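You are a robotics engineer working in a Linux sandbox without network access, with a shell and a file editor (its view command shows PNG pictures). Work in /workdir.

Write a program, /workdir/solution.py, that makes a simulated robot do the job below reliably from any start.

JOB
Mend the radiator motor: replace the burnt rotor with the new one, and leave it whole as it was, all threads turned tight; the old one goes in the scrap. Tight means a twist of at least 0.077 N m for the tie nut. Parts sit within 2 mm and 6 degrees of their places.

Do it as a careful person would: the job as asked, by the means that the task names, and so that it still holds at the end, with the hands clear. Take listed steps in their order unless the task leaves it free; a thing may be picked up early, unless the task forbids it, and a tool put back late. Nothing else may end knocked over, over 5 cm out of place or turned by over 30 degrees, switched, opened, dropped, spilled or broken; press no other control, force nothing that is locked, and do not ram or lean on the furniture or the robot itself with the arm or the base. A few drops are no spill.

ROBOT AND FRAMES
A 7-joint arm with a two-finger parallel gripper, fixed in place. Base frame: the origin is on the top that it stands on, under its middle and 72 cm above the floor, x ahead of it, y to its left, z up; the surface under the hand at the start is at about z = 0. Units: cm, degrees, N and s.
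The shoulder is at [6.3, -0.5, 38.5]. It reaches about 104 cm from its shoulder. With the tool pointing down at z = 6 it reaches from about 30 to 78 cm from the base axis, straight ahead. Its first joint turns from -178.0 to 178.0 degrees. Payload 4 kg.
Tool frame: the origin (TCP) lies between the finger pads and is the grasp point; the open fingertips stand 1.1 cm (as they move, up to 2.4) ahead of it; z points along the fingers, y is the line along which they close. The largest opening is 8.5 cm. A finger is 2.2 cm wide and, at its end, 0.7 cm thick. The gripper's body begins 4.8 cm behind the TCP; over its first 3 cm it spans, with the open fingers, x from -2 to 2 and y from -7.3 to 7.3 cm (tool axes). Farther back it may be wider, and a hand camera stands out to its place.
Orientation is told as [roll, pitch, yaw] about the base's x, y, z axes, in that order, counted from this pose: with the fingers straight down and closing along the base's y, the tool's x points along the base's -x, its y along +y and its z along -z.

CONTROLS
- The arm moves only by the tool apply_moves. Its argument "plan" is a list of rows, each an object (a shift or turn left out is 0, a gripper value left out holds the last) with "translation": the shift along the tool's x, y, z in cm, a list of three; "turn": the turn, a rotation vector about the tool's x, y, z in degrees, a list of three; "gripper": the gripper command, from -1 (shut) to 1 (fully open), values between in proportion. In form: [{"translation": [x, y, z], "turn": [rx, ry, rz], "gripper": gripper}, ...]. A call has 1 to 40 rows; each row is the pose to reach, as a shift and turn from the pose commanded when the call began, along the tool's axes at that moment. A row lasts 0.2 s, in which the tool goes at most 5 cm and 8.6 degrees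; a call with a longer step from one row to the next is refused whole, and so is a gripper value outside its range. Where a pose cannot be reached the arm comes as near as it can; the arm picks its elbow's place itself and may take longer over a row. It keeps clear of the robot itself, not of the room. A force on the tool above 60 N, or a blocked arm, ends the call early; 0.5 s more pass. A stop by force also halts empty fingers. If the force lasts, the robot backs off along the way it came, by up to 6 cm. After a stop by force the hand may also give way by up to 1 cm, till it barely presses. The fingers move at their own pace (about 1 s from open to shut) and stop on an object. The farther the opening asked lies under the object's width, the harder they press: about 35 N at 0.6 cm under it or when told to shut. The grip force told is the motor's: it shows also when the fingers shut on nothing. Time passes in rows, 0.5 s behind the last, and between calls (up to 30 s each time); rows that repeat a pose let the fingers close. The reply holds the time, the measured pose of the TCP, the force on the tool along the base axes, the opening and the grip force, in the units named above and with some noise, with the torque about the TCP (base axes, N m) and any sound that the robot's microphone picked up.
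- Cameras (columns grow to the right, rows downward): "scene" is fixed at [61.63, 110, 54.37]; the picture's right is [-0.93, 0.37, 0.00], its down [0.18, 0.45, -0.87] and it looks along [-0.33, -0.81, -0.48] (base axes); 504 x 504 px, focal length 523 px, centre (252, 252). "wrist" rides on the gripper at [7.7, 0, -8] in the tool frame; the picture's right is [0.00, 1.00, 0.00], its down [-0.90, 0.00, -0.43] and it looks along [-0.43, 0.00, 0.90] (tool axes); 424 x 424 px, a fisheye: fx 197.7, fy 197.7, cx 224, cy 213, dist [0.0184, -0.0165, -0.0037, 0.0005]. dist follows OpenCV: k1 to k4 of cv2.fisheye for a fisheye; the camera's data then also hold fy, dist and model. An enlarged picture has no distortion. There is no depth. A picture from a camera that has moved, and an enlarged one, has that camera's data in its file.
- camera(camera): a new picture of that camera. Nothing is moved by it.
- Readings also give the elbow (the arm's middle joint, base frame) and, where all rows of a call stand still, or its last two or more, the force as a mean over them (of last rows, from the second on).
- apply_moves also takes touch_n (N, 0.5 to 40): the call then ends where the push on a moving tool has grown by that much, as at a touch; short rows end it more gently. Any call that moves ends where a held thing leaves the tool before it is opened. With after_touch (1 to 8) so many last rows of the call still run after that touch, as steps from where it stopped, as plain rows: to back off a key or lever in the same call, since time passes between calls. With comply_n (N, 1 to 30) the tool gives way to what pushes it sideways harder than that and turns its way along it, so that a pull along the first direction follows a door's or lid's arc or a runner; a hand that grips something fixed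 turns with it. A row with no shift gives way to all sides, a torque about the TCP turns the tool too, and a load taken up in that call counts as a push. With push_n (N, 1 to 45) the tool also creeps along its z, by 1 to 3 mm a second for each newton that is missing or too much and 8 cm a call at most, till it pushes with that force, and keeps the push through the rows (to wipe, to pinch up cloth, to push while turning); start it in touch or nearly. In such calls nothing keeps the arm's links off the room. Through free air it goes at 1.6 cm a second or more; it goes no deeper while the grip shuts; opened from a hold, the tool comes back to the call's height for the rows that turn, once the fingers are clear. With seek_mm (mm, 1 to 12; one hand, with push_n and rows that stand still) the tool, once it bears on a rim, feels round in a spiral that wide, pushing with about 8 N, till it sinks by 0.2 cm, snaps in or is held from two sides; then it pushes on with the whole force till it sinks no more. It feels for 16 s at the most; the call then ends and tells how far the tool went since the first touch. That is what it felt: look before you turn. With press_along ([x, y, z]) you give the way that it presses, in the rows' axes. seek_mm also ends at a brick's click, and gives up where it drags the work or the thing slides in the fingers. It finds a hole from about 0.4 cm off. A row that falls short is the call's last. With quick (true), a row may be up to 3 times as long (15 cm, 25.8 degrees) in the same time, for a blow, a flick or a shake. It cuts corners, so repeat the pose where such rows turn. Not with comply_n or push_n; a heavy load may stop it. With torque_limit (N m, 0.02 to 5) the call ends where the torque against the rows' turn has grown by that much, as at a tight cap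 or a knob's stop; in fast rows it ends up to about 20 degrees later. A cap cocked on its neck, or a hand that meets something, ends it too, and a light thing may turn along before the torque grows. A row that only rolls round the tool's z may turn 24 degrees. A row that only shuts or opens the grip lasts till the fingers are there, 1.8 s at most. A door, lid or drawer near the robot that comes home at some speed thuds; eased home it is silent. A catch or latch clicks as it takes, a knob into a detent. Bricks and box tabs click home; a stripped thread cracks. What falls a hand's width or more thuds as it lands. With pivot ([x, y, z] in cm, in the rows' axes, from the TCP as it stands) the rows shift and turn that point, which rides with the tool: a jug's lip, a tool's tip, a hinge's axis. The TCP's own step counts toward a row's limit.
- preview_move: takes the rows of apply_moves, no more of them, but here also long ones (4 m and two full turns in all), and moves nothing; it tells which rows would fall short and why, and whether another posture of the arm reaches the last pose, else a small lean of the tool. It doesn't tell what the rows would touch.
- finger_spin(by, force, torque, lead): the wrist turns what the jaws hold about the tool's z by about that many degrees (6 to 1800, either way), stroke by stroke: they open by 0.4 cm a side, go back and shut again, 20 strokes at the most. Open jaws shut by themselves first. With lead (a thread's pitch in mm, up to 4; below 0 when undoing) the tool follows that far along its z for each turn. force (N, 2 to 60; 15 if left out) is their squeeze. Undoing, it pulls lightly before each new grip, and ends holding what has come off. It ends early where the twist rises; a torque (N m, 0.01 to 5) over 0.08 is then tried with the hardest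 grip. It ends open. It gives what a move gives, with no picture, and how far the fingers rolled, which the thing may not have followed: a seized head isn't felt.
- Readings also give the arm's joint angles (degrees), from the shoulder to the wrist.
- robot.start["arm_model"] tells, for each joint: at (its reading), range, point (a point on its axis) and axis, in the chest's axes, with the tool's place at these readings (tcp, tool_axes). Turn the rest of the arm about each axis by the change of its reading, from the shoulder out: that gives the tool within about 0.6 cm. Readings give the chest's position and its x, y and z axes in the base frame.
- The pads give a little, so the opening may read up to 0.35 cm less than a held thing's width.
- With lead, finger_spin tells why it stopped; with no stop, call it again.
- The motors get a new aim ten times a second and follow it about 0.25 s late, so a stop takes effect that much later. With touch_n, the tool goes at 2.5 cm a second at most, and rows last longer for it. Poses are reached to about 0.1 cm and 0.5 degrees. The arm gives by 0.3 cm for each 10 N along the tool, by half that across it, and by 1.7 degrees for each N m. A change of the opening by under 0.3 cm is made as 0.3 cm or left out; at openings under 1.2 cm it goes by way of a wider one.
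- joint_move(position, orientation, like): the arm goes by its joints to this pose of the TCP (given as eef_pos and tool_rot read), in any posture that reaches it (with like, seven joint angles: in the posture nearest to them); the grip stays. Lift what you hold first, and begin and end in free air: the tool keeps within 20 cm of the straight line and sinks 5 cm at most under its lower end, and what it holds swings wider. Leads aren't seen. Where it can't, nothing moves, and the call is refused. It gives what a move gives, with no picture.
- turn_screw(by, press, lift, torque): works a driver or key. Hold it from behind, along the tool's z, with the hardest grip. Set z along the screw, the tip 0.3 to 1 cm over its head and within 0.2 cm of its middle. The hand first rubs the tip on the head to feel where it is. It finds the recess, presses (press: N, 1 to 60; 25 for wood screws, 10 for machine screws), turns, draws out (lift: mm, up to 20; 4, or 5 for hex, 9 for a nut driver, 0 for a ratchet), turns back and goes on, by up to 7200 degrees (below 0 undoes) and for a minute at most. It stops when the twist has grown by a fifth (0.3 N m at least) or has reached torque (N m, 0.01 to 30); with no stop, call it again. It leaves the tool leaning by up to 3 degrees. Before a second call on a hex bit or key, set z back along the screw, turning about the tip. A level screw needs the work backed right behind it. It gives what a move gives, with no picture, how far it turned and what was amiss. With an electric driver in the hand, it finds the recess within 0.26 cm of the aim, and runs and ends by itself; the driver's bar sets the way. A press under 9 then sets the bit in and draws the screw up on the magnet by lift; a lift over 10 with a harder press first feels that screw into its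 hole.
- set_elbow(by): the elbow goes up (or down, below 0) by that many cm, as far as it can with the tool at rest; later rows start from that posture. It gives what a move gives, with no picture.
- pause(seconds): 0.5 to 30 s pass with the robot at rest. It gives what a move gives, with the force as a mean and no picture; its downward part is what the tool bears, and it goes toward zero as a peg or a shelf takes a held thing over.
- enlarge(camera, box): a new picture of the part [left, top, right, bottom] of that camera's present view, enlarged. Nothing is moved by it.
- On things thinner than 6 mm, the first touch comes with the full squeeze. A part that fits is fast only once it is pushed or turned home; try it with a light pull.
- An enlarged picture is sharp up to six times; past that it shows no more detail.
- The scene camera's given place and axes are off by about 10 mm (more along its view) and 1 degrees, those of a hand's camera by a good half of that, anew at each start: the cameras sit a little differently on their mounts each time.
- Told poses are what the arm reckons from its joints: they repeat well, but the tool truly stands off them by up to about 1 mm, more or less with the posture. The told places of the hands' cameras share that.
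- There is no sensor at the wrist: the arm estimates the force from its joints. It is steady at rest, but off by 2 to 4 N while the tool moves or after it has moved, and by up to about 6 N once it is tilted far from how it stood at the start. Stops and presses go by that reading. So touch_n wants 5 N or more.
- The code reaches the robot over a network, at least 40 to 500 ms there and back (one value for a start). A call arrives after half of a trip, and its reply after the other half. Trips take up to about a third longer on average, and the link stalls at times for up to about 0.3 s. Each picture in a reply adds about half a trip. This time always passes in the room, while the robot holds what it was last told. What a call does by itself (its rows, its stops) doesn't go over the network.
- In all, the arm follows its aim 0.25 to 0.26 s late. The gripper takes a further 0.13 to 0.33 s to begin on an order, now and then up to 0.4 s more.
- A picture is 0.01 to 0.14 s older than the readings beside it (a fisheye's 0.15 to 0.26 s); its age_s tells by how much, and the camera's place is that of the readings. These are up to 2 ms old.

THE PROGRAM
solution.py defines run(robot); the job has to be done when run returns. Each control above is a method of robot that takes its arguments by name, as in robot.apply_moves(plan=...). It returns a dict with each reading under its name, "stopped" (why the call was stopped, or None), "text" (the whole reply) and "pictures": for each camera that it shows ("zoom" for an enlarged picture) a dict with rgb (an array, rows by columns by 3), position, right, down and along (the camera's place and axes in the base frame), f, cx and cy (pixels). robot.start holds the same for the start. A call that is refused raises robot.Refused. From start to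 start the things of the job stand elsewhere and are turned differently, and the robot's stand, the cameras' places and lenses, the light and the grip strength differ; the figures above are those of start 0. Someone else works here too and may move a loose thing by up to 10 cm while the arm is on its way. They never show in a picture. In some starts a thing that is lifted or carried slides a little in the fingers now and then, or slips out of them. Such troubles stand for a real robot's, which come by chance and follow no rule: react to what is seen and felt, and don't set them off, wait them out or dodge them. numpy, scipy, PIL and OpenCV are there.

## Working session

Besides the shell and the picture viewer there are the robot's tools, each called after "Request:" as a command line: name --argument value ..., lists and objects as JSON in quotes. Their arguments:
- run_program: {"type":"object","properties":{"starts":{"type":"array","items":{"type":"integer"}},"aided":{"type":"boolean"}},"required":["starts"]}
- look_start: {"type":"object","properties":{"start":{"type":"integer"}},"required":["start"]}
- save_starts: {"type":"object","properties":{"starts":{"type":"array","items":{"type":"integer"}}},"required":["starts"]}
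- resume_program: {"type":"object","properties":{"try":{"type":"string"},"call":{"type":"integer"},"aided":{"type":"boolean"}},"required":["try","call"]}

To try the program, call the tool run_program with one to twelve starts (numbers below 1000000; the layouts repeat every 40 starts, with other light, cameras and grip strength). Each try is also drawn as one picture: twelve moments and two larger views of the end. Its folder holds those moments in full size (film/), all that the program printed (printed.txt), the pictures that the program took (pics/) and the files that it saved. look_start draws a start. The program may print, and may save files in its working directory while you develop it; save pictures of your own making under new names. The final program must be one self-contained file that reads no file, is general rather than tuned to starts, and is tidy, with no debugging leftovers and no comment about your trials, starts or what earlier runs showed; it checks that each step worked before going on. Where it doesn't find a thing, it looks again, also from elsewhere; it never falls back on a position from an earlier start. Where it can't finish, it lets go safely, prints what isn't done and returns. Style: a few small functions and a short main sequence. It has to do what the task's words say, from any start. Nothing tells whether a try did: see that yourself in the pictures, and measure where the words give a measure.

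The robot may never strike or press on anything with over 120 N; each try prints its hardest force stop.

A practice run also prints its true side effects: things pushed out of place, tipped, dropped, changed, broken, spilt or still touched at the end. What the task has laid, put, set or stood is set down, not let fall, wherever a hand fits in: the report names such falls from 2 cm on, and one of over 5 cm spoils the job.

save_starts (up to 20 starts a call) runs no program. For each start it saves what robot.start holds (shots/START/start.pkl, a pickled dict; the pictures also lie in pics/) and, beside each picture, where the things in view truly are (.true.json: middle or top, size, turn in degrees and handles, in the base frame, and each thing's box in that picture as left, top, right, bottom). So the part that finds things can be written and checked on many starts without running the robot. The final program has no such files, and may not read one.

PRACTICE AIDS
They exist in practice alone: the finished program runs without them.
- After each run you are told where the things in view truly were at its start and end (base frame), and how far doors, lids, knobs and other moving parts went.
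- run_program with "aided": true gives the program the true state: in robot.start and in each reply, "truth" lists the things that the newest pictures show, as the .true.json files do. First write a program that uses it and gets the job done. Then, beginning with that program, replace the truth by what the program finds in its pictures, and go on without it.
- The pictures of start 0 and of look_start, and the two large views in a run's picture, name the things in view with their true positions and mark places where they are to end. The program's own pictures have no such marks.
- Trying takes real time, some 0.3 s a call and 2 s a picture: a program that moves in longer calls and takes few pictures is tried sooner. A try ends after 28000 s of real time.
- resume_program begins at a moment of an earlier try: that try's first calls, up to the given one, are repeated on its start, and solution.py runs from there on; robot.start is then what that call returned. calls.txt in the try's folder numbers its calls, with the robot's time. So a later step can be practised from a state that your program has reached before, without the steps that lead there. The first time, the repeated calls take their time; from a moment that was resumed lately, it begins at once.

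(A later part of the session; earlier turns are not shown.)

```bash
cd /workdir && cat src/f_find.py src/g_job.py
```

```text
# ---------------------------------------------------------------- finding the motor and its parts

FOUND = 0.35    # the least score of an outline that is really there


class Job:
    def __init__(self, robot):
        self.robot, self.hand, self.parts = robot, Hand(robot), motor_parts()
        self.motor = self.survey = None

    def seat(self, part):
        return self.motor @ Pose(part.seat)

    def over_motor(self, x, y, z, turn=0.0):
        """A pose of the hand in the motor's frame; with no turn the fingers close along the studs."""
        return self.motor @ Pose([x, y, z], 90.0 + turn)

    def in_motor(self, part, pose=None):
        pose = pose or part.pose
        return pose is not None and pose.tilt < 20 and pose.z > 1.1 and apart(pose.place, self.seat(part).place) < 1.0

    def spares_new_rotor(self, part, pose):
        """Whether the hand keeps well away from the new rotor, which topples easily, as it handles a part."""
        rotor = self.parts[-1]
        if part is rotor or not rotor.pose or self.in_motor(rotor):
            return True
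        points = rotor.pose.inverse() @ (pose @ swept_points(part.width + 1.6))
        return not any(((apart(points, 0) < radius) & (points[:, 2] < top)).any() for radius, top in ROTOR_COLUMNS)

    def floor(self, place):
        """The height of what a thing at this place stands on, beside the motor."""
        return BASE_PLATE[2] if (np.abs(self.motor.inverse() @ place)[:2] < BASE_PLATE[:2]).all() else 0.0


def motor_guesses(job):
    """Places where the motor may be: from the first pictures, then from a sweep round the robot."""
    for camera in ("wrist", "scene"):
        yield from blue_places(View(job.robot.start["pictures"][camera]))[:1]
    ahead = bearing(job.hand.first_pose.place - SHOULDER)
    for turn in (0, -40, 40):
        job.hand.fly(Pose(SHOULDER + 42 * heading(ahead + turn), ahead + turn + 180).at_height(45))
        yield from blue_places(job.hand.look())[:2]


def find_motor(job):
    """Finds the motor by its cover, and counts its x axis the way that suits the wrist."""
    hand = job.hand
    for guess in motor_guesses(job):
        yaw = hand.aim.yaw if strain(Pose(guess, hand.aim.yaw))[6] < 0.9 else 180
        hand.fly(Pose(guess, yaw).at_height(SURVEY_HEIGHT))
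        near = Pose(guess).at_height(9.6)
        cover, score = match(hand.zoom(near @ (UP * 2.7), 17), COVER, near, 10, 90)
        if score > FOUND:
            choices = [(cover @ spin(turn)).at_height(0) for turn in (0, 180)]
            job.motor = min(choices, key=lambda motor: strain(motor @ Pose(UP * 20, 90))[6])
            return calibrate(job)
    raise Trouble("the motor was not found")


def calibrate(job):
    """Looks at the tie nuts from several sides, to learn how the camera sits and where the motor is."""
    hand, sights = job.hand, []
    way = -np.sign(posture(job.over_motor(0, 0, 22))[6])

    def misfit(values):
        motor, gaps = job.motor @ Pose([*values[6:8], 0], values[8]), []
        for picture, x, pixel in sights:
            view, top = View(picture, values[:6]), motor @ [x, 0, STUD_TOP]
            gaps += list((view.pixels(top) - pixel) * view.pixel_size(top))
        return np.r_[gaps, 0.02 * values[:6], 0.01 * values[6:]]

    for x, y, z, turn in ((0, 0, 22, 0), (0, 0, 22, 80), (0, 0, 22, 160), (0, 7, 21, 0), (-5, -1, 29, 0), (5, 3, 25, 0)):
        hand.fly(job.over_motor(x, y, z, way * turn))
        for stud in STUDS:
            near = job.motor @ Pose([stud, 0, TIGHT_NUT])
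            view = hand.zoom(near @ UP, 3.0)
            pose, score = match(view, NUT_TOP, near, 2.0, 30)
            if score > FOUND:
                sights.append((view.picture, stud, view.pixels(refine(view, NUT_TOP, pose, (1, 0, 10))[0] @ UP)))
        fit = least_squares(misfit, np.r_[hand.mount, 0, 0, 0], loss="soft_l1", f_scale=0.04)
        hand.mount, job.motor = fit.x[:6], job.motor @ Pose([*fit.x[6:8], 0], fit.x[8])
    if np.count_nonzero(np.abs(fit.fun[:-9]) < 0.06) < 19:
        raise Trouble("the views of the tie nuts do not agree")
    for part in job.parts[:-1]:
        part.pose = job.seat(part).at_height(TIGHT_NUT if part.outline is NUT else part.seat[2])


def take_survey(job, x=0.0, y=0.0):
    """Looks over the bench from above the motor."""
    job.hand.fly(job.over_motor(x, y, SURVEY_HEIGHT))
    survey = job.survey = Survey(job.hand.look(), job.motor)
    new_rotor = job.parts[-1]
    if not new_rotor.held and not job.in_motor(new_rotor):
        for _, place in blobs(survey.view, job.motor @ new_rotor.middle, 40, new_rotor)[:1]:
            new_rotor.pose = Pose(place).at_height(0)
    for part in sorted(job.parts, key=lambda part: part.height):
        if part.pose and not part.held and not job.in_motor(part):
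            survey.know(part.pose @ part.middle, part.radius + 1.0, part.height)
    survey.size_up()


def surveys(job):
    """Looks over the bench from one place after another."""
    for x, y in ((0, 0), (12, -9), (-12, -9), (0, 10)):
        if strain(job.over_motor(x, y, SURVEY_HEIGHT)).max() < 0.97:
            take_survey(job, x, y)
            yield job.survey


def recognise(job, part, guess, doubt):
    """Looks for the part close to a guess, in each way that it may lie: (its pose, how well it fits, up to 1)."""
    seated = job.in_motor(part, guess)
    outline = SHAFT if seated and part.outline is ROTOR else part.outline
    view = job.hand.zoom(guess @ outline[:, :3].mean(0), size_of(outline) + doubt)
    middle, fits = Pose(guess @ part.middle, guess.yaw), []
    floor = max(middle.z - part.rest(guess.tilt), job.floor(middle.place))
    for tilt in (0,) if seated else part.tilts:
        near = middle.at_height(floor + part.rest(tilt)) @ lean(tilt) @ Pose(-part.middle)
        pose, score = match(view, outline, near, doubt, 90 if on_side(tilt) else part.period / 2)
        pose, share = refine(view, outline, pose, (0.3, 4 * (part.period == 180), 10 * bool(part.period or tilt)))
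        fits.append((pose, (score + share) / 2))
    pose, fit = max(fits, key=itemgetter(1))
    inside = pose @ (part.middle + 0.88 * (view.facing(outline, pose)[:, :3] - part.middle))
    right_tint = part.outline is ROTOR or tinted(view.tints_at(inside), part.tint, 0.2).mean() > 0.3
    for other in job.parts:
        if other.outline is part.outline and other is not part and other.pose and not other.held:
            here, there = view.pixels([pose @ part.middle, other.pose @ part.middle])
            fit *= apart(here, there) * view.pixel_size(pose.place) > 0.9
    return pose, fit if right_tint else fit - 0.15


def sightings(job, part):
    """What looks like the part in enlarged pictures of the motor's top and of the bench: (merit, pose)."""
    tiles = [(job.motor @ [x, y, 0], 12) for x, y in product((-40, -20, 0, 20, 40), (-10, 10, 28))]
    patches = [patch for centre, reach in [(job.motor @ (UP * part.seat[2]), 7)] + tiles
               for patch in blobs(job.hand.zoom(centre + part.middle, reach), centre + part.middle, reach, part)]
    for _, place in sorted(patches, key=itemgetter(0), reverse=True)[:12]:
        if apart(place, SHOULDER) < 80:
            guess = Pose(place - part.middle, part.pose.yaw if part.pose else 0.0)
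            pose, fit = recognise(job, part, guess, 0.4 + 0.5 * part.radius)
            clutter = 1 - job.survey.read(job.survey.bare, pose.place + circle(2.2, 0)[:, :3]).mean()
            yield fit - 0.3 * part.small * clutter, pose


def search(job, part):
    """Poses in which a part that has gone astray may be, as seen from several places; the doubtful ones come last."""
    doubtful = []
    for _ in surveys(job):
        seen = sorted(sightings(job, part), key=itemgetter(0), reverse=True)
        yield from (pose for merit, pose in seen if merit > 0.56)
        doubtful += [(merit, pose) for merit, pose in seen if 0.25 < merit <= 0.56]
    take_survey(job)
    yield from (pose for _, pose in sorted(doubtful, key=itemgetter(0), reverse=True)[:8])


def grips(job, part, pose, yaw):
    """The poses of the hand in which it can take a part at this pose, the easiest and nearest to this yaw first."""
    def cost(grip):
        turns_it_over = bool(part.period) and on_side(pose.tilt) and grip.axes[:, 0] @ pose.axes[:, 2] > 0
        by_corners = part.outline is NUT and not on_side(pose.tilt) and abs(wrap(grip.yaw - pose.yaw - 90, 60)) > 10
        slant = abs(grip.tilt - 28 * (pose.tilt > 45))
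        return (0.25 * slant + 0.006 * abs(wrap(grip.yaw - yaw)) + 4 * by_corners + 15 * turns_it_over
                + 20 * job.hand.troubles_at(grip))

    if job.in_motor(part, pose):
        turn = wrap(pose.yaw - job.motor.yaw, part.period) if part.period else 0.0
        return [Pose(pose @ (UP * part.grip), job.motor.yaw + 90 + turn)]
    poses = [grip for grip in (small_grips if part.small else big_grips)(part, pose) if job.spares_new_rotor(part, grip)]
    return job.survey.by_ease(poses, part.width + 1.6, cost)


def big_grips(part, pose):
    for turn, angle in product(range(0, 360, int(part.period) or 20), (0, 10, 18) if part.outline is ROTOR else (0,)):
        yield pose @ Pose(UP * (part.grip - 1.5), 90 + turn) @ lean(angle) @ Pose(UP * (1.5 + 0.02 * angle))


def small_grips(part, pose):
    """Grips from above, or leaning: to get past something, or to tip an upset part over afterwards."""
    floor = max((pose @ part.middle)[2] - part.rest(pose.tilt), 0)
    first, step = (bearing(pose.axes[:, 2]), 180) if on_side(pose.tilt) else (pose.yaw + 90, 20)
    for turn, angle in product(range(0, 360, step), (0, -15, -28) + (15, 28) * (pose.tilt < 45)):
        grip = Pose(pose @ part.middle, first + turn) @ lean(angle) @ Pose([-0.02 * angle, 0, 2.4])
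        yield grip.shifted(UP * (floor + (0.2 if pose.tilt > 45 else 0.28) - (grip @ [1.1 * np.sign(angle), 0, -2.4])[2]))


def standoff(part, gap=3.6):
    """How far back from its grip the fingertips are this far above a part."""
    return part.height - part.grip + 2.4 + gap


def hover(job, part, guess):
    """Goes to where the camera has a close view of a part, and measures it; tells whether it is there."""
    if not job.in_motor(part, guess):
        job.survey.know(guess @ part.middle, part.radius + 1.0, part.height)
    for grip in grips(job, part, guess, job.motor.yaw + 90)[:1]:
        job.hand.rise()
        job.hand.grip(max(part.width + 1.6, min(2 * part.radius, FULLY_OPEN)))
        with job.hand.trying(grip):
            job.hand.fly(grip @ Pose([2.5, 0, standoff(part)]))
        pose, fit = recognise(job, part, guess, 2.5 if part.outline is ROTOR and guess.z < 1 else 1.2)
        if fit > 0.55:
            part.pose = pose
            return True
    return False


def locate(job, part):
    """Finds the part: where it was last, on its seat if it may have fallen there, or anywhere else."""
    guesses = [part.pose] if part.pose else []
    if part.pose and part.pose.z < 1 and apart(part.pose.place, job.seat(part).place) < 4:
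        guesses = [job.seat(part)]
    if not any(hover(job, part, guess) for guess in chain(guesses, search(job, part))):
        raise Trouble(f"the {part.name} was not found within reach")


def measure_in_hand(job, part):
    """Sees how the part sits in the fingers. It may have slid down, which a small one shows by its place alone."""
    hand, fits = job.hand, []
    near = hand.pose @ part.held
    view = hand.zoom(near @ part.outline[:, :3].mean(0), part.radius + 1.0)
    for slide in (0.0, 0.3, 0.6):
        pose = match(view, part.outline, near.shifted(-UP * slide), 0.9, 4 if part.period else 0)[0]
        for _ in range(2):
            pose, share = refine(view, part.outline, pose, (0.3 * (not part.small), 2.5, 5 * bool(part.period)))
        oddness = 0.1 * slide + part.small * (0.2 * slide + apart(pose @ part.middle, near @ part.middle))
        fits.append((share - oddness, share, pose))
    _, share, pose = max(fits, key=itemgetter(0))
    if share > 0.4:
        part.held = hand.pose.inverse() @ pose


def find_tray(job):
    for survey in surveys(job):
        red = ndimage.gaussian_filter(tinted(survey.tints, RED, 0.45) * 1.0, 12)
        for index in peaks(red, 15, 0.25):
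            near = Pose(survey.points[index], job.motor.yaw)
            tray, score = match(job.hand.zoom(near @ (UP * 3), 15), TRAY, near, 4, 90)
            if score > FOUND:
                return tray
    raise Trouble("the scrap tray was not found")


# ---------------------------------------------------------------- handling

TIGHT = 0.14    # N m
TIP_OVER = 66   # the turn that tips an upset part onto its next face


def straddle(job, part):
    """Finds the part and brings the open fingers round it."""
    hand = job.hand
    locate(job, part)
    for grip in grips(job, part, part.pose, hand.aim.yaw)[:1]:
        above = grip @ Pose(UP * standoff(part))
        with hand.trying(grip):
            if abs(wrap(grip.yaw - hand.aim.yaw)) > 35 or abs(grip.tilt - hand.aim.tilt) > 5:
                hand.fly(above)
            hand.grip(part.width + 1.6)
            hand.approach(above)
            return hand.approach(grip)
    raise Trouble(f"the hand can't get at the {part.name}")


def take_hold(job, part):
    """Closes the fingers on a part; a nut on its stud is turned off it."""
    hand = job.hand
    for _ in range(7):
        straddle(job, part)
        if part.outline is not NUT or not job.in_motor(part):
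            return hand.grip(0)
        stopped = hand.twist(-1800)
        part.pose = hand.pose @ Pose(-UP * part.grip, -90)
        if "still held" in stopped:
            return
    raise Trouble(f"the {part.name} does not come off")


def pick(job, part):
    """Takes hold of a part and lifts it free."""
    hand = job.hand
    if hand.part is part:
        return
    take_hold(job, part)
    if abs(hand.opening - part.width) > 0.35:
        raise Trouble(f"the fingers did not close on the {part.name}")
    if part.period != 180 and part.pose.tilt < 45:
        part.pose = part.pose @ spin(wrap((part.pose.inverse() @ hand.pose).yaw - 90))
    hand.part, part.held = part, hand.pose.inverse() @ part.pose
    lift = max(part.entry + 0.6 - part.pose.z, 0.5) if job.in_motor(part) else 3.5 if part.outline is ROTOR else 0.5
    if hand.move(hand.aim.shifted(UP * lift), step=0.5, touch=25):
        raise Trouble(f"the {part.name} is stuck")


def let_go(job, part):
    hand = job.hand
    hand.release()
    hand.grip(part.width + 1.6)
    hand.move(hand.aim @ Pose(UP * standoff(part, 0.9)), step=0.8)


def stance_for(part):
    """The pose of the hand that sets the held part down at the origin: as it stood, or tipped over if it was upset."""
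    points = part.held @ [[x, y, z] for x, y, _ in part.outline[:, :3] for z in (0, part.height)]
    stance = Pose([0, 0, 0], part.held.axes.T)
    if part.pose.tilt > 45:
        stance = lean(min(TIP_OVER - (part.pose @ part.held.inverse()).tilt, 50))
        points = np.vstack([points, [1.15, 0, -2.8]])   # the lower corner of the fingertips
    stance = spin(-stance.yaw) @ stance
    return stance.shifted(-(stance @ part.held @ part.middle) * [1, 1, 0] - UP * (stance @ points)[:, 2].min())


def spots_for(job, part):
    """Where the hand can set the held part down, and still leave room for bigger ones that are to come off."""
    survey = deepcopy(job.survey)
    *loose_parts, burnt_rotor, _ = job.parts
    for other in loose_parts:
        if job.in_motor(burnt_rotor) and job.in_motor(other) and other.radius > part.radius + 1:
            grip = Pose(UP * other.grip)
            for spot in survey.free_spots(other, grip, grip.inverse() @ spin(-90), job.over_motor(0, 0, 17))[:1]:
                survey.reserve(spot.place, other.radius - 0.5, other.height)
    spots = survey.free_spots(part, stance_for(part), part.held, job.hand.aim)
    return [spot for spot in spots if job.spares_new_rotor(part, spot)]


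def set_aside(job, part):
    """Sets the held part down on the bench, and looks at it there."""
    hand = job.hand
    above = hand.carry([spot.shifted(UP * 2.5) for spot in spots_for(job, part)])
    if hand.lower(above.z - 2.5) > 1.0:
        job.survey.reserve(hand.pose @ part.held.place, part.radius + 1.0, hand.pose.z - part.grip)
        raise Trouble(f"something is under the {part.name}")
    let_go(job, part)
    part.pose = Pose(part.pose @ part.middle, part.pose.yaw).at_height(0)
    locate(job, part)


def park(job, part):
    """Takes a part off the motor, or from where it has fallen, and stands it on the bench."""
    for _ in range(6):
        if not part.held:
            take_survey(job)
        pick(job, part)
        set_aside(job, part)
        if part.pose.tilt < 45:
            return
    raise Trouble(f"the {part.name} does not stand upright")


def tray_is_filled(job, tray):
    return tinted(job.survey.read(job.survey.tints, tray @ grid(12, 0.5)), RED, 0.45).mean() < 0.85


def lay_down(hand, rotor):
    """With the rotor's foot on the tray's floor, draws its head over till it lies; it turns in the fingers."""
    length, way = -rotor.held.z, heading(bearing(hand.aim.axes[:, 2]))
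    slope = np.arccos(min((hand.pose.z - TRAY_FLOOR - 0.3) / length, 1))
    arc = [length * (way * np.sin(angle) + UP * np.cos(angle)) for angle in np.linspace(slope, np.radians(50), 3)]
    for start, end in zip(arc, arc[1:]):
        hand.move(hand.aim.shifted(end - start), step=0.4, touch=15)


def scrap(job, rotor):
    """Lays the rotor into the tray."""
    hand, tray = job.hand, find_tray(job)
    if rotor.held or job.in_motor(rotor) or not tray_is_filled(job, tray):
        pick(job, rotor)
        poses = [tray @ spin(turn) @ Pose([-5.2 * side, 0, -1.5]) @ lean(30 * side) @ Pose(UP * rotor.grip)
                 for turn in range(0, 360, 15) for side in (1, -1)]
        lows = job.survey.by_ease(poses, rotor.width + 1.6, lambda pose: 0.006 * abs(wrap(pose.yaw - hand.aim.yaw)))
        above = hand.carry([pose.shifted(UP * 7) for pose in lows])
        hand.move(above.shifted(-UP * 6), step=0.3, touch=7)
        if hand.pose.z > TRAY_FLOOR + rotor.grip + 1.0:
            raise Trouble("the rotor met something over the tray")
        lay_down(hand, rotor)
        let_go(job, rotor)
        if not tray_is_filled(job, find_tray(job)):
            raise Trouble("the rotor is not in the tray")


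def pick_squarely(job, part):
    """Picks a part; a small one that can only be taken askew is first stood in the open."""
    for _ in range(4):
        if not part.held:
            take_survey(job)
        pick(job, part)
        if not part.small or part.held.tilt < 10:
            return
        park(job, part)
    raise Trouble(f"the {part.name} can't be taken squarely")


def insert(job, part):
    """Takes up a part and lowers it onto its seat in the motor."""
    hand = job.hand
    pick_squarely(job, part)
    for _ in range(3):
        hand.carry([(job.seat(part).at_height(OVER_STUDS) @ part.held.inverse())])
        measure_in_hand(job, part)
        goal = job.seat(part) @ part.held.inverse()
        hand.move(goal.at_height(hand.aim.z), step=1.5)
        hand.move(goal.shifted(UP * (part.entry + 0.5 - part.seat[2])), step=1.5)
        if hand.lower(goal.z) > 0.2:
            hand.feel_for_hole()
        if hand.pose.z < goal.z + 0.2 or hand.lower(goal.z) < 0.2:
            return
    raise Trouble(f"the {part.name} does not go home")


def sits_home(job, part, z):
    """Looks whether a part is in its place in the motor, with its foot at the height z."""
    seat = job.seat(part).at_height(z)
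    return (hover(job, part, seat) and apart(part.pose.place, seat.place) < 0.25 and abs(part.pose.z - z) < 0.3
            and part.pose.tilt < 3)


def fit(job, part):
    """Puts a part into its place in the motor."""
    insert(job, part)
    let_go(job, part)
    if not sits_home(job, part, part.seat[2]):
        raise Trouble(f"the {part.name} does not sit in its place")


def screw_on(job, nut):
    """Puts a nut on its stud and turns it down till it is tight, and stays so at a second try."""
    hand, stops = job.hand, 0
    for _ in range(10):
        if job.in_motor(nut) and not nut.held:
            straddle(job, nut)
        if nut.held or not job.in_motor(nut):
            insert(job, nut)
            hand.release()
            stops = 0
        stops += "twist" in hand.twist(180 if stops else 1800, torque=TIGHT)
        nut.pose = nut.pose.at_height(hand.pose.z - nut.grip)
        if stops == 2:
            break
    else:
        raise Trouble(f"the {nut.name} does not get tight")
    if not sits_home(job, nut, TIGHT_NUT):
        park(job, nut)
        raise Trouble(f"the {nut.name} got tight before it was down")


# ---------------------------------------------------------------- the job

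def attempt(job, step, *arguments):
    """Does a step, and starts it anew after trouble; tells whether it got done."""
    for _ in range(6):
        try:
            step(job, *arguments)
            return True
        except (Trouble, ValueError, job.robot.Refused) as trouble:
            print(f"{step.__name__}: {trouble}")
            if not job.hand.part:
                job.hand.grip(job.hand.opening + 1.5)
    return False


def can_wait(job, step, *parts):
    """A part that has fallen where the hand can't get at it yet is sought again when it is needed."""
    return step is park and not job.hand.part and not job.in_motor(parts[0])


def clear_away(job):
    """Sets down what is still held, and takes the hand out of the way."""
    hand = job.hand
    if hand.part:
        with suppress(Trouble, job.robot.Refused):
            set_aside(job, hand.part)
    if hand.part:
        hand.move(hand.aim.at_height(2.5), step=0.5, touch=8)
        let_go(job, hand.part)
    hand.rise()


def run(robot):
    job = Job(robot)
    first_nut, second_nut, cover, spacer, plate, burnt_rotor, new_rotor = job.parts
    steps = [(find_motor,), (park, first_nut), (park, second_nut), (park, cover), (park, spacer), (park, plate),
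             (scrap, burnt_rotor), (fit, new_rotor), (fit, plate), (fit, spacer), (fit, cover),
             (screw_on, first_nut), (screw_on, second_nut)]
    while steps and (attempt(job, *steps[0]) or can_wait(job, *steps[0])):
        steps.pop(0)
    attempt(job, clear_away)
    undone = [" ".join([step.__name__, *(part.name for part in parts)]) for step, *parts in steps]
    print("Not done: " + ", ".join(undone) if undone else "The motor is mended.")
```

```bash
cd /workdir && ls runs/038_start54006; cat runs/038_start54006/printed.txt | head -40; cat lg.sh; cat dev.py
```

```text
calls.txt
data.pkl
film
film.png
log.txt
pics
printed.txt
solution.py
[1062s #407] screw_on: the fingers did not close on the first tie nut
[1089s #419] screw_on: the hand met something on its way
[1720s #563] The motor is mended.
# lg.sh run from to [width] : compact log
awk "/$2/,/$3/" runs/$1/log.txt | sed -e "s/ *joints allow.*//" -e 's/apply_ move<//' -e 's/apply_ //' -e 's/measure<//' | grep -v "${5:-^#[0-9]* [0-9]*s \(rise\|grip<hover\|joint_\|fly\|settle\)}" | cut -c1-${4:-130}


# ================= development harness (not part of the final program) =================
import pickle as _pickle, time as _time, builtins as _b, traceback as _tb, sys as _sys
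_LOG=open('log.txt','w'); _REC=[]; _J={}
def log(*a): _b.print(*a,file=_LOG,flush=True)
def print(*a): log('PRINT',*a); _b.print(f"[{_J['r'].t:.0f}s #{_J['r'].n}]",*a)
def _f(x,n=2): return '['+' '.join(f'{v:.{n}f}' for v in np.ravel(x))+']'
def _who():
    f=_sys._getframe(2); out=[]
    while f and len(out)<3:
        n=f.f_code.co_name
        if not n.startswith(('_','<')) and n not in('attempt','run','wrapped'): out.append(n)
        f=f.f_back
    return '<'.join(out)
def _rel(p):
    j=_J.get('job'); 
    if j is None or j.motor is None: return f'{_f(p.place)} y{p.yaw:.1f} t{p.tilt:.1f}'
    q=j.motor.inverse()@p; return f'm{_f(q.place)} y{q.yaw:.1f} t{q.tilt:.1f}'
class _Robot:
    def __init__(s,r): s.r=r; s.start=r.start; s.Refused=r.Refused; s.n=0; s.t=0; s.truth=r.start.get('truth'); s.last=r.start
    def __getattr__(s,name):
        def _call(**kw):
            try: r=getattr(s.r,name)(**kw)
            except s.Refused as e: log('REFUSED',name,e,{k:v for k,v in kw.items() if k!='plan'}); raise
            s.n+=1
            if 'truth' in r: s.truth=r['truth']
            if 'eef_pos' in r:
                s.t=r['time']; s.last=r
            if name in('camera','enlarge'):
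                pic=list(r['pictures'].values())[0]
                _REC.append(dict(n=s.n,who=_who(),pic={**pic,'rgb':cv2.imencode('.png',pic['rgb'])[1]},p=s.last['eef_pos'],rot=s.last['tool_rot'],w=s.last['grip_width'],truth=s.truth,mount=_J['job'].hand.mount.copy() if 'job' in _J else None,fits=[]))
            elif name=='preview_move':
                if 'would fall short' in r: log('PREVIEW',r['text'][:150])
            else:
                p=Pose(r['eef_pos'],Rotation.from_euler('xyz',r['tool_rot'],degrees=True).as_matrix())
                extra=[l for l in r['text'].split('\n') if not l.startswith(('joints allow','stopped')) and l.split(':')[0] not in('time','eef_pos','tool_rot','wrist_force','ft_torque','grip_width','gripper_force','joint angles','elbow','chest position','chest axes','mean force','stopped','joints allow')]
                m=_J['job'].motor if 'job' in _J else None; ey=abs((m.inverse()@r['elbow'])[1]) if m else 0; el=f' ELBOW{ey:.0f}' if ey>33 else ''
                st=(r['stopped'] or '').replace("the force on the tool changed by as much as was asked; the commanded pose now lies on the row's line, as far along as the tool got",'TOUCH')
                log(f"#{s.n} {s.t:.0f}s {name[:6]} {_who()} {_rel(p)} F{_f(r['wrist_force'],0)} w{r['grip_width']} q{_f(np.array(r['joint angles'])[[2,6]],0)}{el}",st,*[e[:160] for e in extra if not e.startswith(('hardest','stops so far'))])
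                if 'leant' in r['text']: print('LEANT',_who(),[l for l in extra if 'leant' in l])
            return r
        return _call
def _truth(name):
    T=_J['r'].truth or []
    return [t for t in T if t['name']==name and 'centre' in t]
_NAMES={id(NUT):'tie nut',id(NUT_TOP):'tie nut',id(COVER):'end cover',id(SPACER):'white spacer',id(PLATE):'brush plate',id(ROTOR):'rotor',id(SHAFT):'rotor',id(TRAY):'scrap tray'}
def _cmp(outline,pose):
    n=_NAMES.get(id(outline),'?'); T=_truth(n) if n!='rotor' else _truth('new rotor')+_truth('burnt rotor')
    if not T or _J['job'].motor is None: return n
    h=T[0]['size'][2]/2; c=pose@(UP*h); t=min(T,key=lambda t:np.linalg.norm(c-t['centre']))
    return f"{n} err{_f((c-t['centre'])@_J['job'].motor.axes)} dyaw{wrap(pose.yaw-t['yaw'],60 if n=='tie nut' else 180):.1f} ttilt{t.get('tilt')}"
_match,_refine=match,refine
def match(view,outline,near,*a,**k):
    p,s=_match(view,outline,near,*a,**k); _REC[-1]['fits'].append(('match',_NAMES.get(id(outline)),near.place,near.axes,p.place,p.axes,s,a))
    if 'recognise' not in _who() and 'measure' not in _who(): log(f'   match #{_J["r"].n} {_who()} {_NAMES.get(id(outline))} score {s:.2f} {_rel(p)}')
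    return p,s
def refine(view,outline,pose,slack,*a,**k):
    p,s=_refine(view,outline,pose,slack,*a,**k); _REC[-1]['fits'].append(('refine',_NAMES.get(id(outline)),pose.place,pose.axes,p.place,p.axes,s,slack))
    if 'recognise' not in _who() and 'measure' not in _who(): log(f'   refine share {s:.2f} {_rel(p)} {_cmp(outline,p)}')
    return p,s
_mih=measure_in_hand
def measure_in_hand(job,part,*a,**k):
    h=part.held; r=_mih(job,part,*a,**k); g=part.held
    if g: log(f'   HELD {part.name} {_f(g.place)} moved {_f(g.place-h.place)} turned {_f(Rotation.from_matrix(g.axes@h.axes.T).as_rotvec(degrees=True),1)} share {max(f[6] for f in _REC[-1]["fits"] if f[0]=="refine"):.2f} {_cmp(part.outline,job.hand.pose@g)}')
    return r
_recognise=recognise
def recognise(job,part,guess,doubt):
    r=_recognise(job,part,guess,doubt); log(f'   RECOG {part.name} fit {r[1]:.2f} {_rel(r[0])} {_cmp(part.outline,r[0])}'); return r
_Job=Job
def Job(robot):
    _J['job']=_Job(robot); return _J['job']
_attempt=attempt
def attempt(job,step,*a):
    log('=====',step.__name__,*[p.name for p in a],f'real {_time.time()-_J["t0"]:.0f}')
    r=_attempt(job,step,*a)
    if step.__name__=='find_motor': log('mount',_f(job.hand.mount),'motor',_f(job.motor.place),round(job.motor.yaw,2))
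    _pickle.dump(_REC,open('data.pkl','wb'))
    if _STOP==(step.__name__,*[p.name for p in a]): raise KeyboardInterrupt
    return r
_run=run
_STOP=None
def run(robot):
    _J['r']=_Robot(robot); _J['t0']=_time.time()
    try: _run(_J['r'])
    except KeyboardInterrupt: pass
    except Exception: log(_tb.format_exc()); _b.print(_tb.format_exc()[-200:])
    finally: _pickle.dump(_REC,open('data.pkl','wb')); log('real',_time.time()-_J['t0'])
```

```bash
cd /workdir && grep -n "===== screw_on first" runs/038_start54006/log.txt; awk '/===== screw_on first/,/===== screw_on second/' runs/038_start54006/log.txt | sed -e "s/ *joints allow.*//" -e 's/apply_ move<//' | cut -c1-170 | head -90; echo; grep -n "first tie nut" runs/038_start54006/log.txt | cut -c1-170 | head
```

```text
382:===== screw_on first tie nut real 836
===== screw_on first tie nut real 836
#396 1037s joint_ swing<fly<take_survey m[-0.01 0.02 38.04] y89.8 t0.1 F[-0 0 -0] w8.51 q[2 -69] 
#397 1039s fly<take_survey m[0.01 0.06 37.97] y89.8 t0.1 F[-0 0 -1] w8.51 q[2 -69] 
#399 1042s apply_ grip<hover<locate m[-0.00 0.06 37.97] y89.8 t0.1 F[-0 0 -1] w2.79 q[2 -69] 
#400 1045s joint_ swing<fly<hover m[-8.54 13.31 19.85] y149.4 t0.1 F[-0 -0 1] w2.79 q[-0 -24] 
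#401 1051s approach<fly m[-8.55 13.25 7.05] y149.3 t0.0 F[-1 -1 1] w2.79 q[0 -24] 
   RECOG first tie nut fit 0.85 m[-6.35 11.96 0.05] y119.4 t0.0 tie nut
#403 1053s apply_ grip<straddle<take_hold m[-8.54 13.24 7.05] y149.3 t0.0 F[-1 -1 1] w2.79 q[0 -24] 
#404 1055s approach<straddle m[-6.30 11.92 7.04] y149.3 t0.0 F[-1 0 1] w2.79 q[-0 -23] 
#405 1058s approach<straddle m[-6.25 12.07 3.21] y149.4 t0.4 F[-0 0 11] w2.89 q[-0 -22] 
#406 1060s pause move<approach<straddle m[-6.26 11.88 2.94] y149.3 t0.2 F[-1 -1 5] w2.89 q[-0 -22] 
#407 1062s apply_ grip<take_hold<pick m[-6.31 11.72 3.32] y149.2 t0.2 F[-2 1 3] w0.0 q[0 -22] stopped in row 2: the held thing left the tool; the commanded pose is now th
PRINT screw_on: the fingers did not close on the first tie nut
#408 1064s apply_ grip m[-6.28 11.70 3.36] y149.2 t0.1 F[-2 -0 4] w1.48 q[0 -22] 
#409 1066s rise<fly m[-6.34 11.68 19.93] y149.2 t0.2 F[1 -1 0] w1.48 q[0 -22] 
#410 1069s joint_ swing<fly<take_survey m[-0.05 0.01 37.98] y90.2 t0.2 F[-1 -1 0] w1.48 q[2 -68] 
#411 1070s fly<take_survey m[-0.04 0.03 37.96] y90.2 t0.2 F[-0 -1 0] w1.48 q[2 -68] 
#413 1073s apply_ grip<hover<locate m[-0.04 0.03 37.96] y89.7 t0.2 F[0 0 1] w2.79 q[2 -69] 
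#414 1076s joint_ swing<fly<hover m[-8.51 13.24 19.90] y149.5 t0.2 F[0 -1 1] w2.79 q[-2 -24] 
#415 1082s approach<fly m[-8.53 13.22 7.05] y149.4 t0.2 F[-0 -1 1] w2.79 q[-1 -24] 
   RECOG first tie nut fit 0.81 m[-5.90 12.72 0.05] y132.6 t0.0 tie nut
#417 1084s apply_ grip<straddle<take_hold m[-8.53 13.22 7.07] y149.4 t0.2 F[-0 -1 1] w2.79 q[-1 -24] 
#418 1086s approach<straddle m[-5.92 12.75 7.06] y162.6 t0.2 F[0 0 -0] w2.79 q[-3 -16] 
#419 1089s approach<straddle m[-5.87 12.77 3.30] y162.5 t0.2 F[-0 -2 3] w2.79 q[-3 -16] stopped in row 10: TOUCH
PRINT screw_on: the hand met something on its way
#420 1091s apply_ grip m[-5.87 12.79 3.29] y162.6 t0.2 F[-0 -1 1] w4.28 q[-3 -16] 
#421 1093s rise<fly m[-5.85 12.69 19.91] y162.6 t0.1 F[1 -1 1] w4.28 q[-5 -14] 
#422 1097s joint_ swing<fly<take_survey m[0.01 -0.04 38.03] y89.9 t0.2 F[-0 -2 1] w4.28 q[2 -69] 
#423 1098s fly<take_survey m[0.02 0.02 38.02] y90.0 t0.1 F[0 -2 1] w4.28 q[2 -69] 
#425 1100s apply_ grip<hover<locate m[0.02 0.01 38.02] y90.0 t0.1 F[0 -1 1] w2.79 q[2 -69] 
#426 1104s joint_ swing<fly<hover m[-4.08 14.42 19.87] y42.6 t0.1 F[0 -1 1] w2.79 q[0 -132] 
#427 1110s approach<fly m[-4.07 14.44 7.00] y42.6 t0.1 F[1 -2 1] w2.79 q[0 -132] 
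   RECOG first tie nut fit 0.90 m[-5.89 12.70 0.09] y132.7 t0.0 tie nut
#429 1112s apply_ grip<straddle<take_hold m[-4.06 14.44 7.02] y42.6 t0.1 F[1 -1 1] w2.79 q[0 -132] 
#430 1115s approach<straddle m[-5.89 12.72 7.11] y42.6 t0.1 F[2 1 0] w2.79 q[0 -130] 
#431 1118s approach<straddle m[-5.89 12.72 2.80] y42.6 t0.1 F[-1 -2 1] w2.79 q[0 -129] 
#432 1119s apply_ grip<take_hold<pick m[-5.88 12.72 2.82] y42.6 t0.1 F[-1 -1 1] w1.2 q[0 -129] 
#433 1120s pick<pick_squarely m[-5.88 12.73 3.21] y42.6 t0.1 F[0 -1 0] w1.2 q[0 -129] 
#435 1122s follow<carry m[-5.91 12.73 17.08] y42.6 t0.1 F[1 -2 1] w1.2 q[0 -130] 
#436 1125s follow<carry m[5.71 -0.08 17.15] y89.9 t0.1 F[-1 -1 1] w1.2 q[-13 -80] 
   HELD first tie nut [-0.07 0.05 -2.74] moved [-0.06 0.06 -0.00] turned [0.7 1.4 -0.0] share 0.76 tie nut
#438 1126s insert<screw_on m[5.72 0.01 17.14] y90.0 t1.5 F[0 -1 2] w1.2 q[-14 -79] 
#439 1128s insert<screw_on m[5.71 0.01 16.56] y89.9 t1.5 F[-2 -1 2] w1.2 q[-14 -79] 
#440 1130s lower<insert m[5.67 -0.10 15.74] y89.9 t1.4 F[-1 -2 2] w1.2 q[-14 -79] stopped in row 9: TOUCH
#441 1193s finger twist<screw_on m[5.69 -0.09 15.49] y-30.6 t1.5 F[-1 -0 1] w1.92 q[43 -161]  fingers rolled: 840.0 strokes: 6
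#442 1194s rise<hover m[5.67 -0.11 19.92] y-30.6 t1.6 F[0 -1 1] w1.92 q[46 -163] 
#443 1196s apply_ grip<hover<locate m[5.68 -0.10 19.92] y-30.6 t1.5 F[0 -1 1] w2.79 q[46 -163] 
#444 1201s joint_ swing<fly<hover m[5.66 2.44 19.92] y89.8 t0.2 F[0 0 1] w2.79 q[2 -73] 
#445 1202s approach<fly m[5.66 2.43 19.77] y89.8 t0.1 F[-0 -1 1] w2.79 q[2 -73] 
   RECOG first tie nut fit 0.88 m[5.71 -0.04 12.73] y-0.3 t0.0 tie nut
#447 1204s apply_ grip<straddle<screw_on m[5.67 2.43 19.79] y89.8 t0.1 F[-0 -1 1] w2.79 q[2 -73] 
#448 1206s approach<straddle m[5.76 0.00 19.69] y89.8 t0.1 F[0 -1 0] w2.79 q[2 -70] 
#449 1209s approach<straddle m[5.69 -0.08 15.39] y89.8 t0.1 F[-0 -2 1] w2.79 q[1 -71] 
#450 1272s finger twist<screw_on m[5.69 -0.07 15.25] y-30.5 t0.8 F[0 -2 1] w1.92 q[46 -162]  fingers rolled: 840.0 strokes: 6
#451 1273s rise<hover m[5.67 -0.02 19.89] y-30.5 t0.8 F[0 -1 1] w1.92 q[48 -164] 
#452 1275s apply_ grip<hover<locate m[5.68 -0.04 19.89] y-30.5 t0.8 F[0 -2 1] w2.79 q[48 -164] 
#453 1280s joint_ swing<fly<hover m[5.72 2.49 19.86] y89.6 t0.2 F[0 -1 0] w2.79 q[2 -73] 
#454 1282s approach<fly m[5.71 2.50 19.57] y89.5 t0.2 F[-1 -0 2] w2.79 q[2 -73] 
   RECOG first tie nut fit 0.92 m[5.74 -0.03 12.50] y-0.8 t0.0 tie nut
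#456 1283s apply_ grip<straddle<screw_on m[5.71 2.50 19.58] y89.5 t0.2 F[-0 -0 1] w2.79 q[2 -73] 
#457 1285s approach<straddle m[5.69 -0.06 19.47] y89.0 t0.2 F[0 -1 1] w2.79 q[2 -71] 
#458 1288s approach<straddle m[5.70 -0.05 15.18] y89.0 t0.2 F[0 -1 2] w2.79 q[2 -71] 
#459 1341s finger twist<screw_on m[5.68 -0.10 15.09] y124.3 t0.4 F[0 -2 1] w1.92 q[4 -34] the twist at the wrist rose to the torque asked for fingers rolled: 493.0 stroke
#460 1342s rise<hover m[5.69 -0.14 19.90] y124.3 t0.4 F[0 -1 1] w1.92 q[4 -34] 
#461 1344s apply_ grip<hover<locate m[5.70 -0.14 19.92] y124.3 t0.4 F[0 -1 2] w2.79 q[4 -34] 
#462 1347s joint_ swing<fly<hover m[5.72 2.49 19.89] y89.3 t0.1 F[0 0 -1] w2.79 q[2 -73] 
#463 1348s approach<fly m[5.75 2.46 19.35] y89.3 t0.1 F[1 -0 1] w2.79 q[2 -73] 
   RECOG first tie nut fit 0.85 m[5.70 -0.03 12.39] y-26.0 t0.0 tie nut
#465 1350s apply_ grip<straddle<screw_on m[5.75 2.46 19.36] y89.3 t0.1 F[1 -1 1] w2.79 q[2 -73] 
#466 1352s approach<straddle m[5.74 -0.02 19.41] y64.2 t0.1 F[1 -0 0] w2.79 q[8 -93] 
#467 1355s approach<straddle m[5.70 -0.05 15.04] y64.3 t0.1 F[2 -1 0] w2.79 q[7 -92] 
#468 1367s finger twist<screw_on m[5.71 -0.06 15.05] y59.7 t0.1 F[0 -0 0] w1.92 q[9 -95] the twist at the wrist rose to the torque asked for fingers rolled: 2.0 strokes: 
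#469 1368s rise<hover m[5.70 -0.05 19.95] y59.7 t0.1 F[-1 -1 1] w1.92 q[10 -96] 
#470 1370s apply_ grip<hover<sits_home m[5.70 -0.05 19.92] y59.7 t0.1 F[-1 -1 1] w2.79 q[10 -96] 
#471 1372s joint_ swing<fly<hover m[5.66 2.55 19.90] y90.1 t0.2 F[-0 -2 2] w2.79 q[1 -73] 
#472 1373s approach<fly m[5.66 2.52 19.24] y90.0 t0.2 F[0 -0 1] w2.79 q[1 -74] 
   RECOG first tie nut fit 0.85 m[5.69 -0.02 12.35] y-30.9 t0.0 tie nut
===== screw_on second tie nut real 1104

42:===== park first tie nut real 48
48:   RECOG first tie nut fit 0.89 m[5.68 -0.01 12.37] y-0.0 t0.0 tie nut
57:   RECOG first tie nut fit 0.87 m[5.69 -0.02 12.56] y-90.6 t0.0 tie nut
66:   RECOG first tie nut fit 0.86 m[5.71 0.00 12.80] y-90.5 t0.0 tie nut
94:   RECOG first tie nut fit 0.83 m[-6.37 11.97 0.05] y119.2 t0.0 tie nut
382:===== screw_on first tie nut real 836
388:   RECOG first tie nut fit 0.85 m[-6.35 11.96 0.05] y119.4 t0.0 tie nut
394:PRINT screw_on: the fingers did not close on the first tie nut
402:   RECOG first tie nut fit 0.81 m[-5.90 12.72 0.05] y132.6 t0.0 tie nut
414:   RECOG first tie nut fit 0.90 m[-5.89 12.70 0.09] y132.7 t0.0 tie nut
```

```bash
cd /workdir && grep -n "RECOG second tie nut\|RECOG spacer\|=====" runs/038_start54006/log.txt | cut -c1-130 | head -50; ls runs/038_start54006/pics | sed -n 1,200p | tr '\n' ' ' | cut -c1-2500
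```

```text
1:===== find_motor real 0
42:===== park first tie nut real 48
95:===== park second tie nut real 291
102:   RECOG second tie nut fit 0.89 m[-5.69 -0.01 12.39] y-0.1 t0.0 tie nut
111:   RECOG second tie nut fit 0.89 m[-5.69 0.01 12.56] y-80.6 t0.0 tie nut
120:   RECOG second tie nut fit 0.89 m[-5.70 -0.01 12.81] y-81.0 t0.0 tie nut
148:   RECOG second tie nut fit -0.04 m[4.62 13.10 0.65] y65.2 t90.0 tie nut
152:   RECOG second tie nut fit 0.84 m[-5.50 14.16 0.02] y139.7 t0.0 tie nut
153:   RECOG second tie nut fit 0.00 m[-6.35 11.93 0.00] y119.8 t0.0 tie nut
154:   RECOG second tie nut fit 0.00 m[-4.88 6.49 13.31] y-58.0 t180.0 tie nut
155:   RECOG second tie nut fit 0.54 m[5.36 38.42 0.59] y-179.9 t90.0 tie nut
156:   RECOG second tie nut fit 0.46 m[-18.08 33.20 0.62] y-163.0 t90.0 tie nut
157:   RECOG second tie nut fit 0.54 m[-18.05 34.56 0.56] y-163.0 t90.0 tie nut
158:   RECOG second tie nut fit 0.68 m[22.48 19.64 0.55] y143.0 t90.0 tie nut
159:   RECOG second tie nut fit 0.65 m[23.41 19.14 0.58] y142.5 t90.0 tie nut
160:   RECOG second tie nut fit 0.24 m[21.60 17.78 0.53] y158.4 t90.0 tie nut
161:   RECOG second tie nut fit 0.29 m[-23.07 30.35 -0.09] y68.8 t0.0 tie nut
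162:   RECOG second tie nut fit 0.28 m[-18.34 28.76 -0.90] y77.5 t0.0 tie nut
166:   RECOG second tie nut fit 0.91 m[-5.52 14.21 0.06] y139.8 t0.0 tie nut
167:===== park end cover real 551
192:===== park spacer real 583
199:   RECOG spacer fit 0.87 m[-0.01 -0.01 10.85] y0.0 t0.0 white spacer
216:   RECOG spacer fit 0.86 m[0.93 13.21 -0.04] y29.8 t0.0 white spacer
217:===== park brush plate real 613
242:===== scrap burnt rotor real 646
269:===== fit new rotor real 681
296:===== fit brush plate real 715
328:===== fit spacer real 766
335:   RECOG spacer fit 0.86 m[0.91 13.23 -0.07] y29.8 t0.0 white spacer
354:   RECOG spacer fit 0.85 m[0.00 -0.05 10.82] y0.0 t0.0 white spacer
355:===== fit end cover real 799
382:===== screw_on first tie nut real 836
459:===== screw_on second tie nut real 1104
466:   RECOG second tie nut fit 0.93 m[-4.97 14.43 0.05] y138.8 t0.0 tie nut
487:   RECOG second tie nut fit 0.86 m[-8.70 12.10 0.06] y108.6 t0.0 tie nut
494:   RECOG second tie nut fit 0.87 m[-8.69 12.10 0.08] y108.6 t0.0 tie nut
517:   RECOG second tie nut fit 0.87 m[-5.70 -0.02 12.70] y-20.2 t0.0 tie nut
526:   RECOG second tie nut fit 0.91 m[-5.71 -0.01 12.51] y-19.9 t0.0 tie nut
535:   RECOG second tie nut fit 0.87 m[-5.70 0.02 12.32] y-21.8 t0.0 tie nut
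544:   RECOG second tie nut fit 0.85 m[-5.69 0.01 12.38] y-26.8 t0.0 tie nut
545:===== clear_away real 1410
000_scene.json 000_scene.png 000_wrist.json 000_wrist.png 004_zoom.json 004_zoom.png 008_zoom.json 008_zoom.png 009_zoom.json 009_zoom.png 013_zoom.json 013_zoom.png 014_zoom.json 014_zoom.png 018_zoom.json 018_zoom.png 019_zoom.json 019_zoom.png 023_zoom.json 023_zoom.png 024_zoom.json 024_zoom.png 028_zoom.json 028_zoom.png 029_zoom.json 029_zoom.png 032_zoom.json 032_zoom.png 033_zoom.json 033_zoom.png 037_wrist.json 037_wrist.png 042_zoom.json 042_zoom.png 054_zoom.json 054_zoom.png 065_zoom.json 065_zoom.png 097_zoom.json 097_zoom.png 101_wrist.json 101_wrist.png 106_zoom.json 106_zoom.png 116_zoom.json 116_zoom.png 127_zoom.json 127_zoom.png 158_zoom.json 158_zoom.png 162_wrist.json 162_wrist.png 163_zoom.json 163_zoom.png 164_zoom.json 164_zoom.png 165_zoom.json 165_zoom.png 166_zoom.json 166_zoom.png 167_zoom.json 167_zoom.png 168_zoom.json 168_zoom.png 169_zoom.json 169_zoom.png 170_zoom.json 170_zoom.png 171_zoom.json 171_zoom.png 172_zoom.json 172_zoom.png 173_zoom.json 173_zoom.png 174_zoom.json 174_zoom.png 175_zoom.json 175_zoom.png 176_zoom.json 176_zoom.png 177_zoom.json 177_zoom.png 178_zoom.json 178_zoom.png 179_zoom.json 179_zoom.png 180_zoom.json 180_zoom.png 181_zoom.json 181_zoom.png 182_zoom.json 182_zoom.png 183_zoom.json 183_zoom.png 184_zoom.json 184_zoom.png 185_zoom.json 185_zoom.png 186_zoom.json 186_zoom.png 187_zoom.json 187_zoom.png 188_zoom.json 188_zoom.png 189_zoom.json 189_zoom.png 194_zoom.json 194_zoom.png 198_wrist.json 198_wrist.png 202_zoom.json 202_zoom.png 221_zoom.json 221_zoom.png 225_wrist.json 225_wrist.png 229_zoom.json 229_zoom.png 248_zoom.json 248_zoom.png 253_wrist.json 253_wrist.png 257_zoom.json 257_zoom.png 276_zoom.json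 276_zoom.png 280_wrist.json 280_wrist.png 281_zoom.json 281_zoom.png 285_zoom.json 285_zoom.png 305_wrist.json 305_wrist.png 306_zoom.json 306_zoom.png 309_wrist.json 309_wrist.png 313_zoom.json 313_zoom.png 324_zoom.json 324_zoom.png 335_zoom.json 335_zoom.png 339_wrist.json 339_wrist.png 343_zoom.json 343_zoom.png 353_zoom.json 353_zoom.png 369_zoom.json 369_zoom.png 374_wrist.json 374_wrist.png 378_zoom.json 378_zoom.png 387_zoom.json 387_zoom.png 398_zoom.json 398_zoom.png 402_wrist.json 402_wrist.png 407_zoom.json 407_zoom.png 416_zoom.json 416_zoom.png 427_zoom.json 427_zoom.png 430_wrist.json 430_wrist.png 435_zoom.json 435_zoom.png 445_wrist.json 445_wrist.png 449_zoom.json 449_zoom.png 457_wrist.json 457_wrist.png 462_zoom.json 462_zoom.png 471_zoom.json 471_zoom.png 481_zoom.
```

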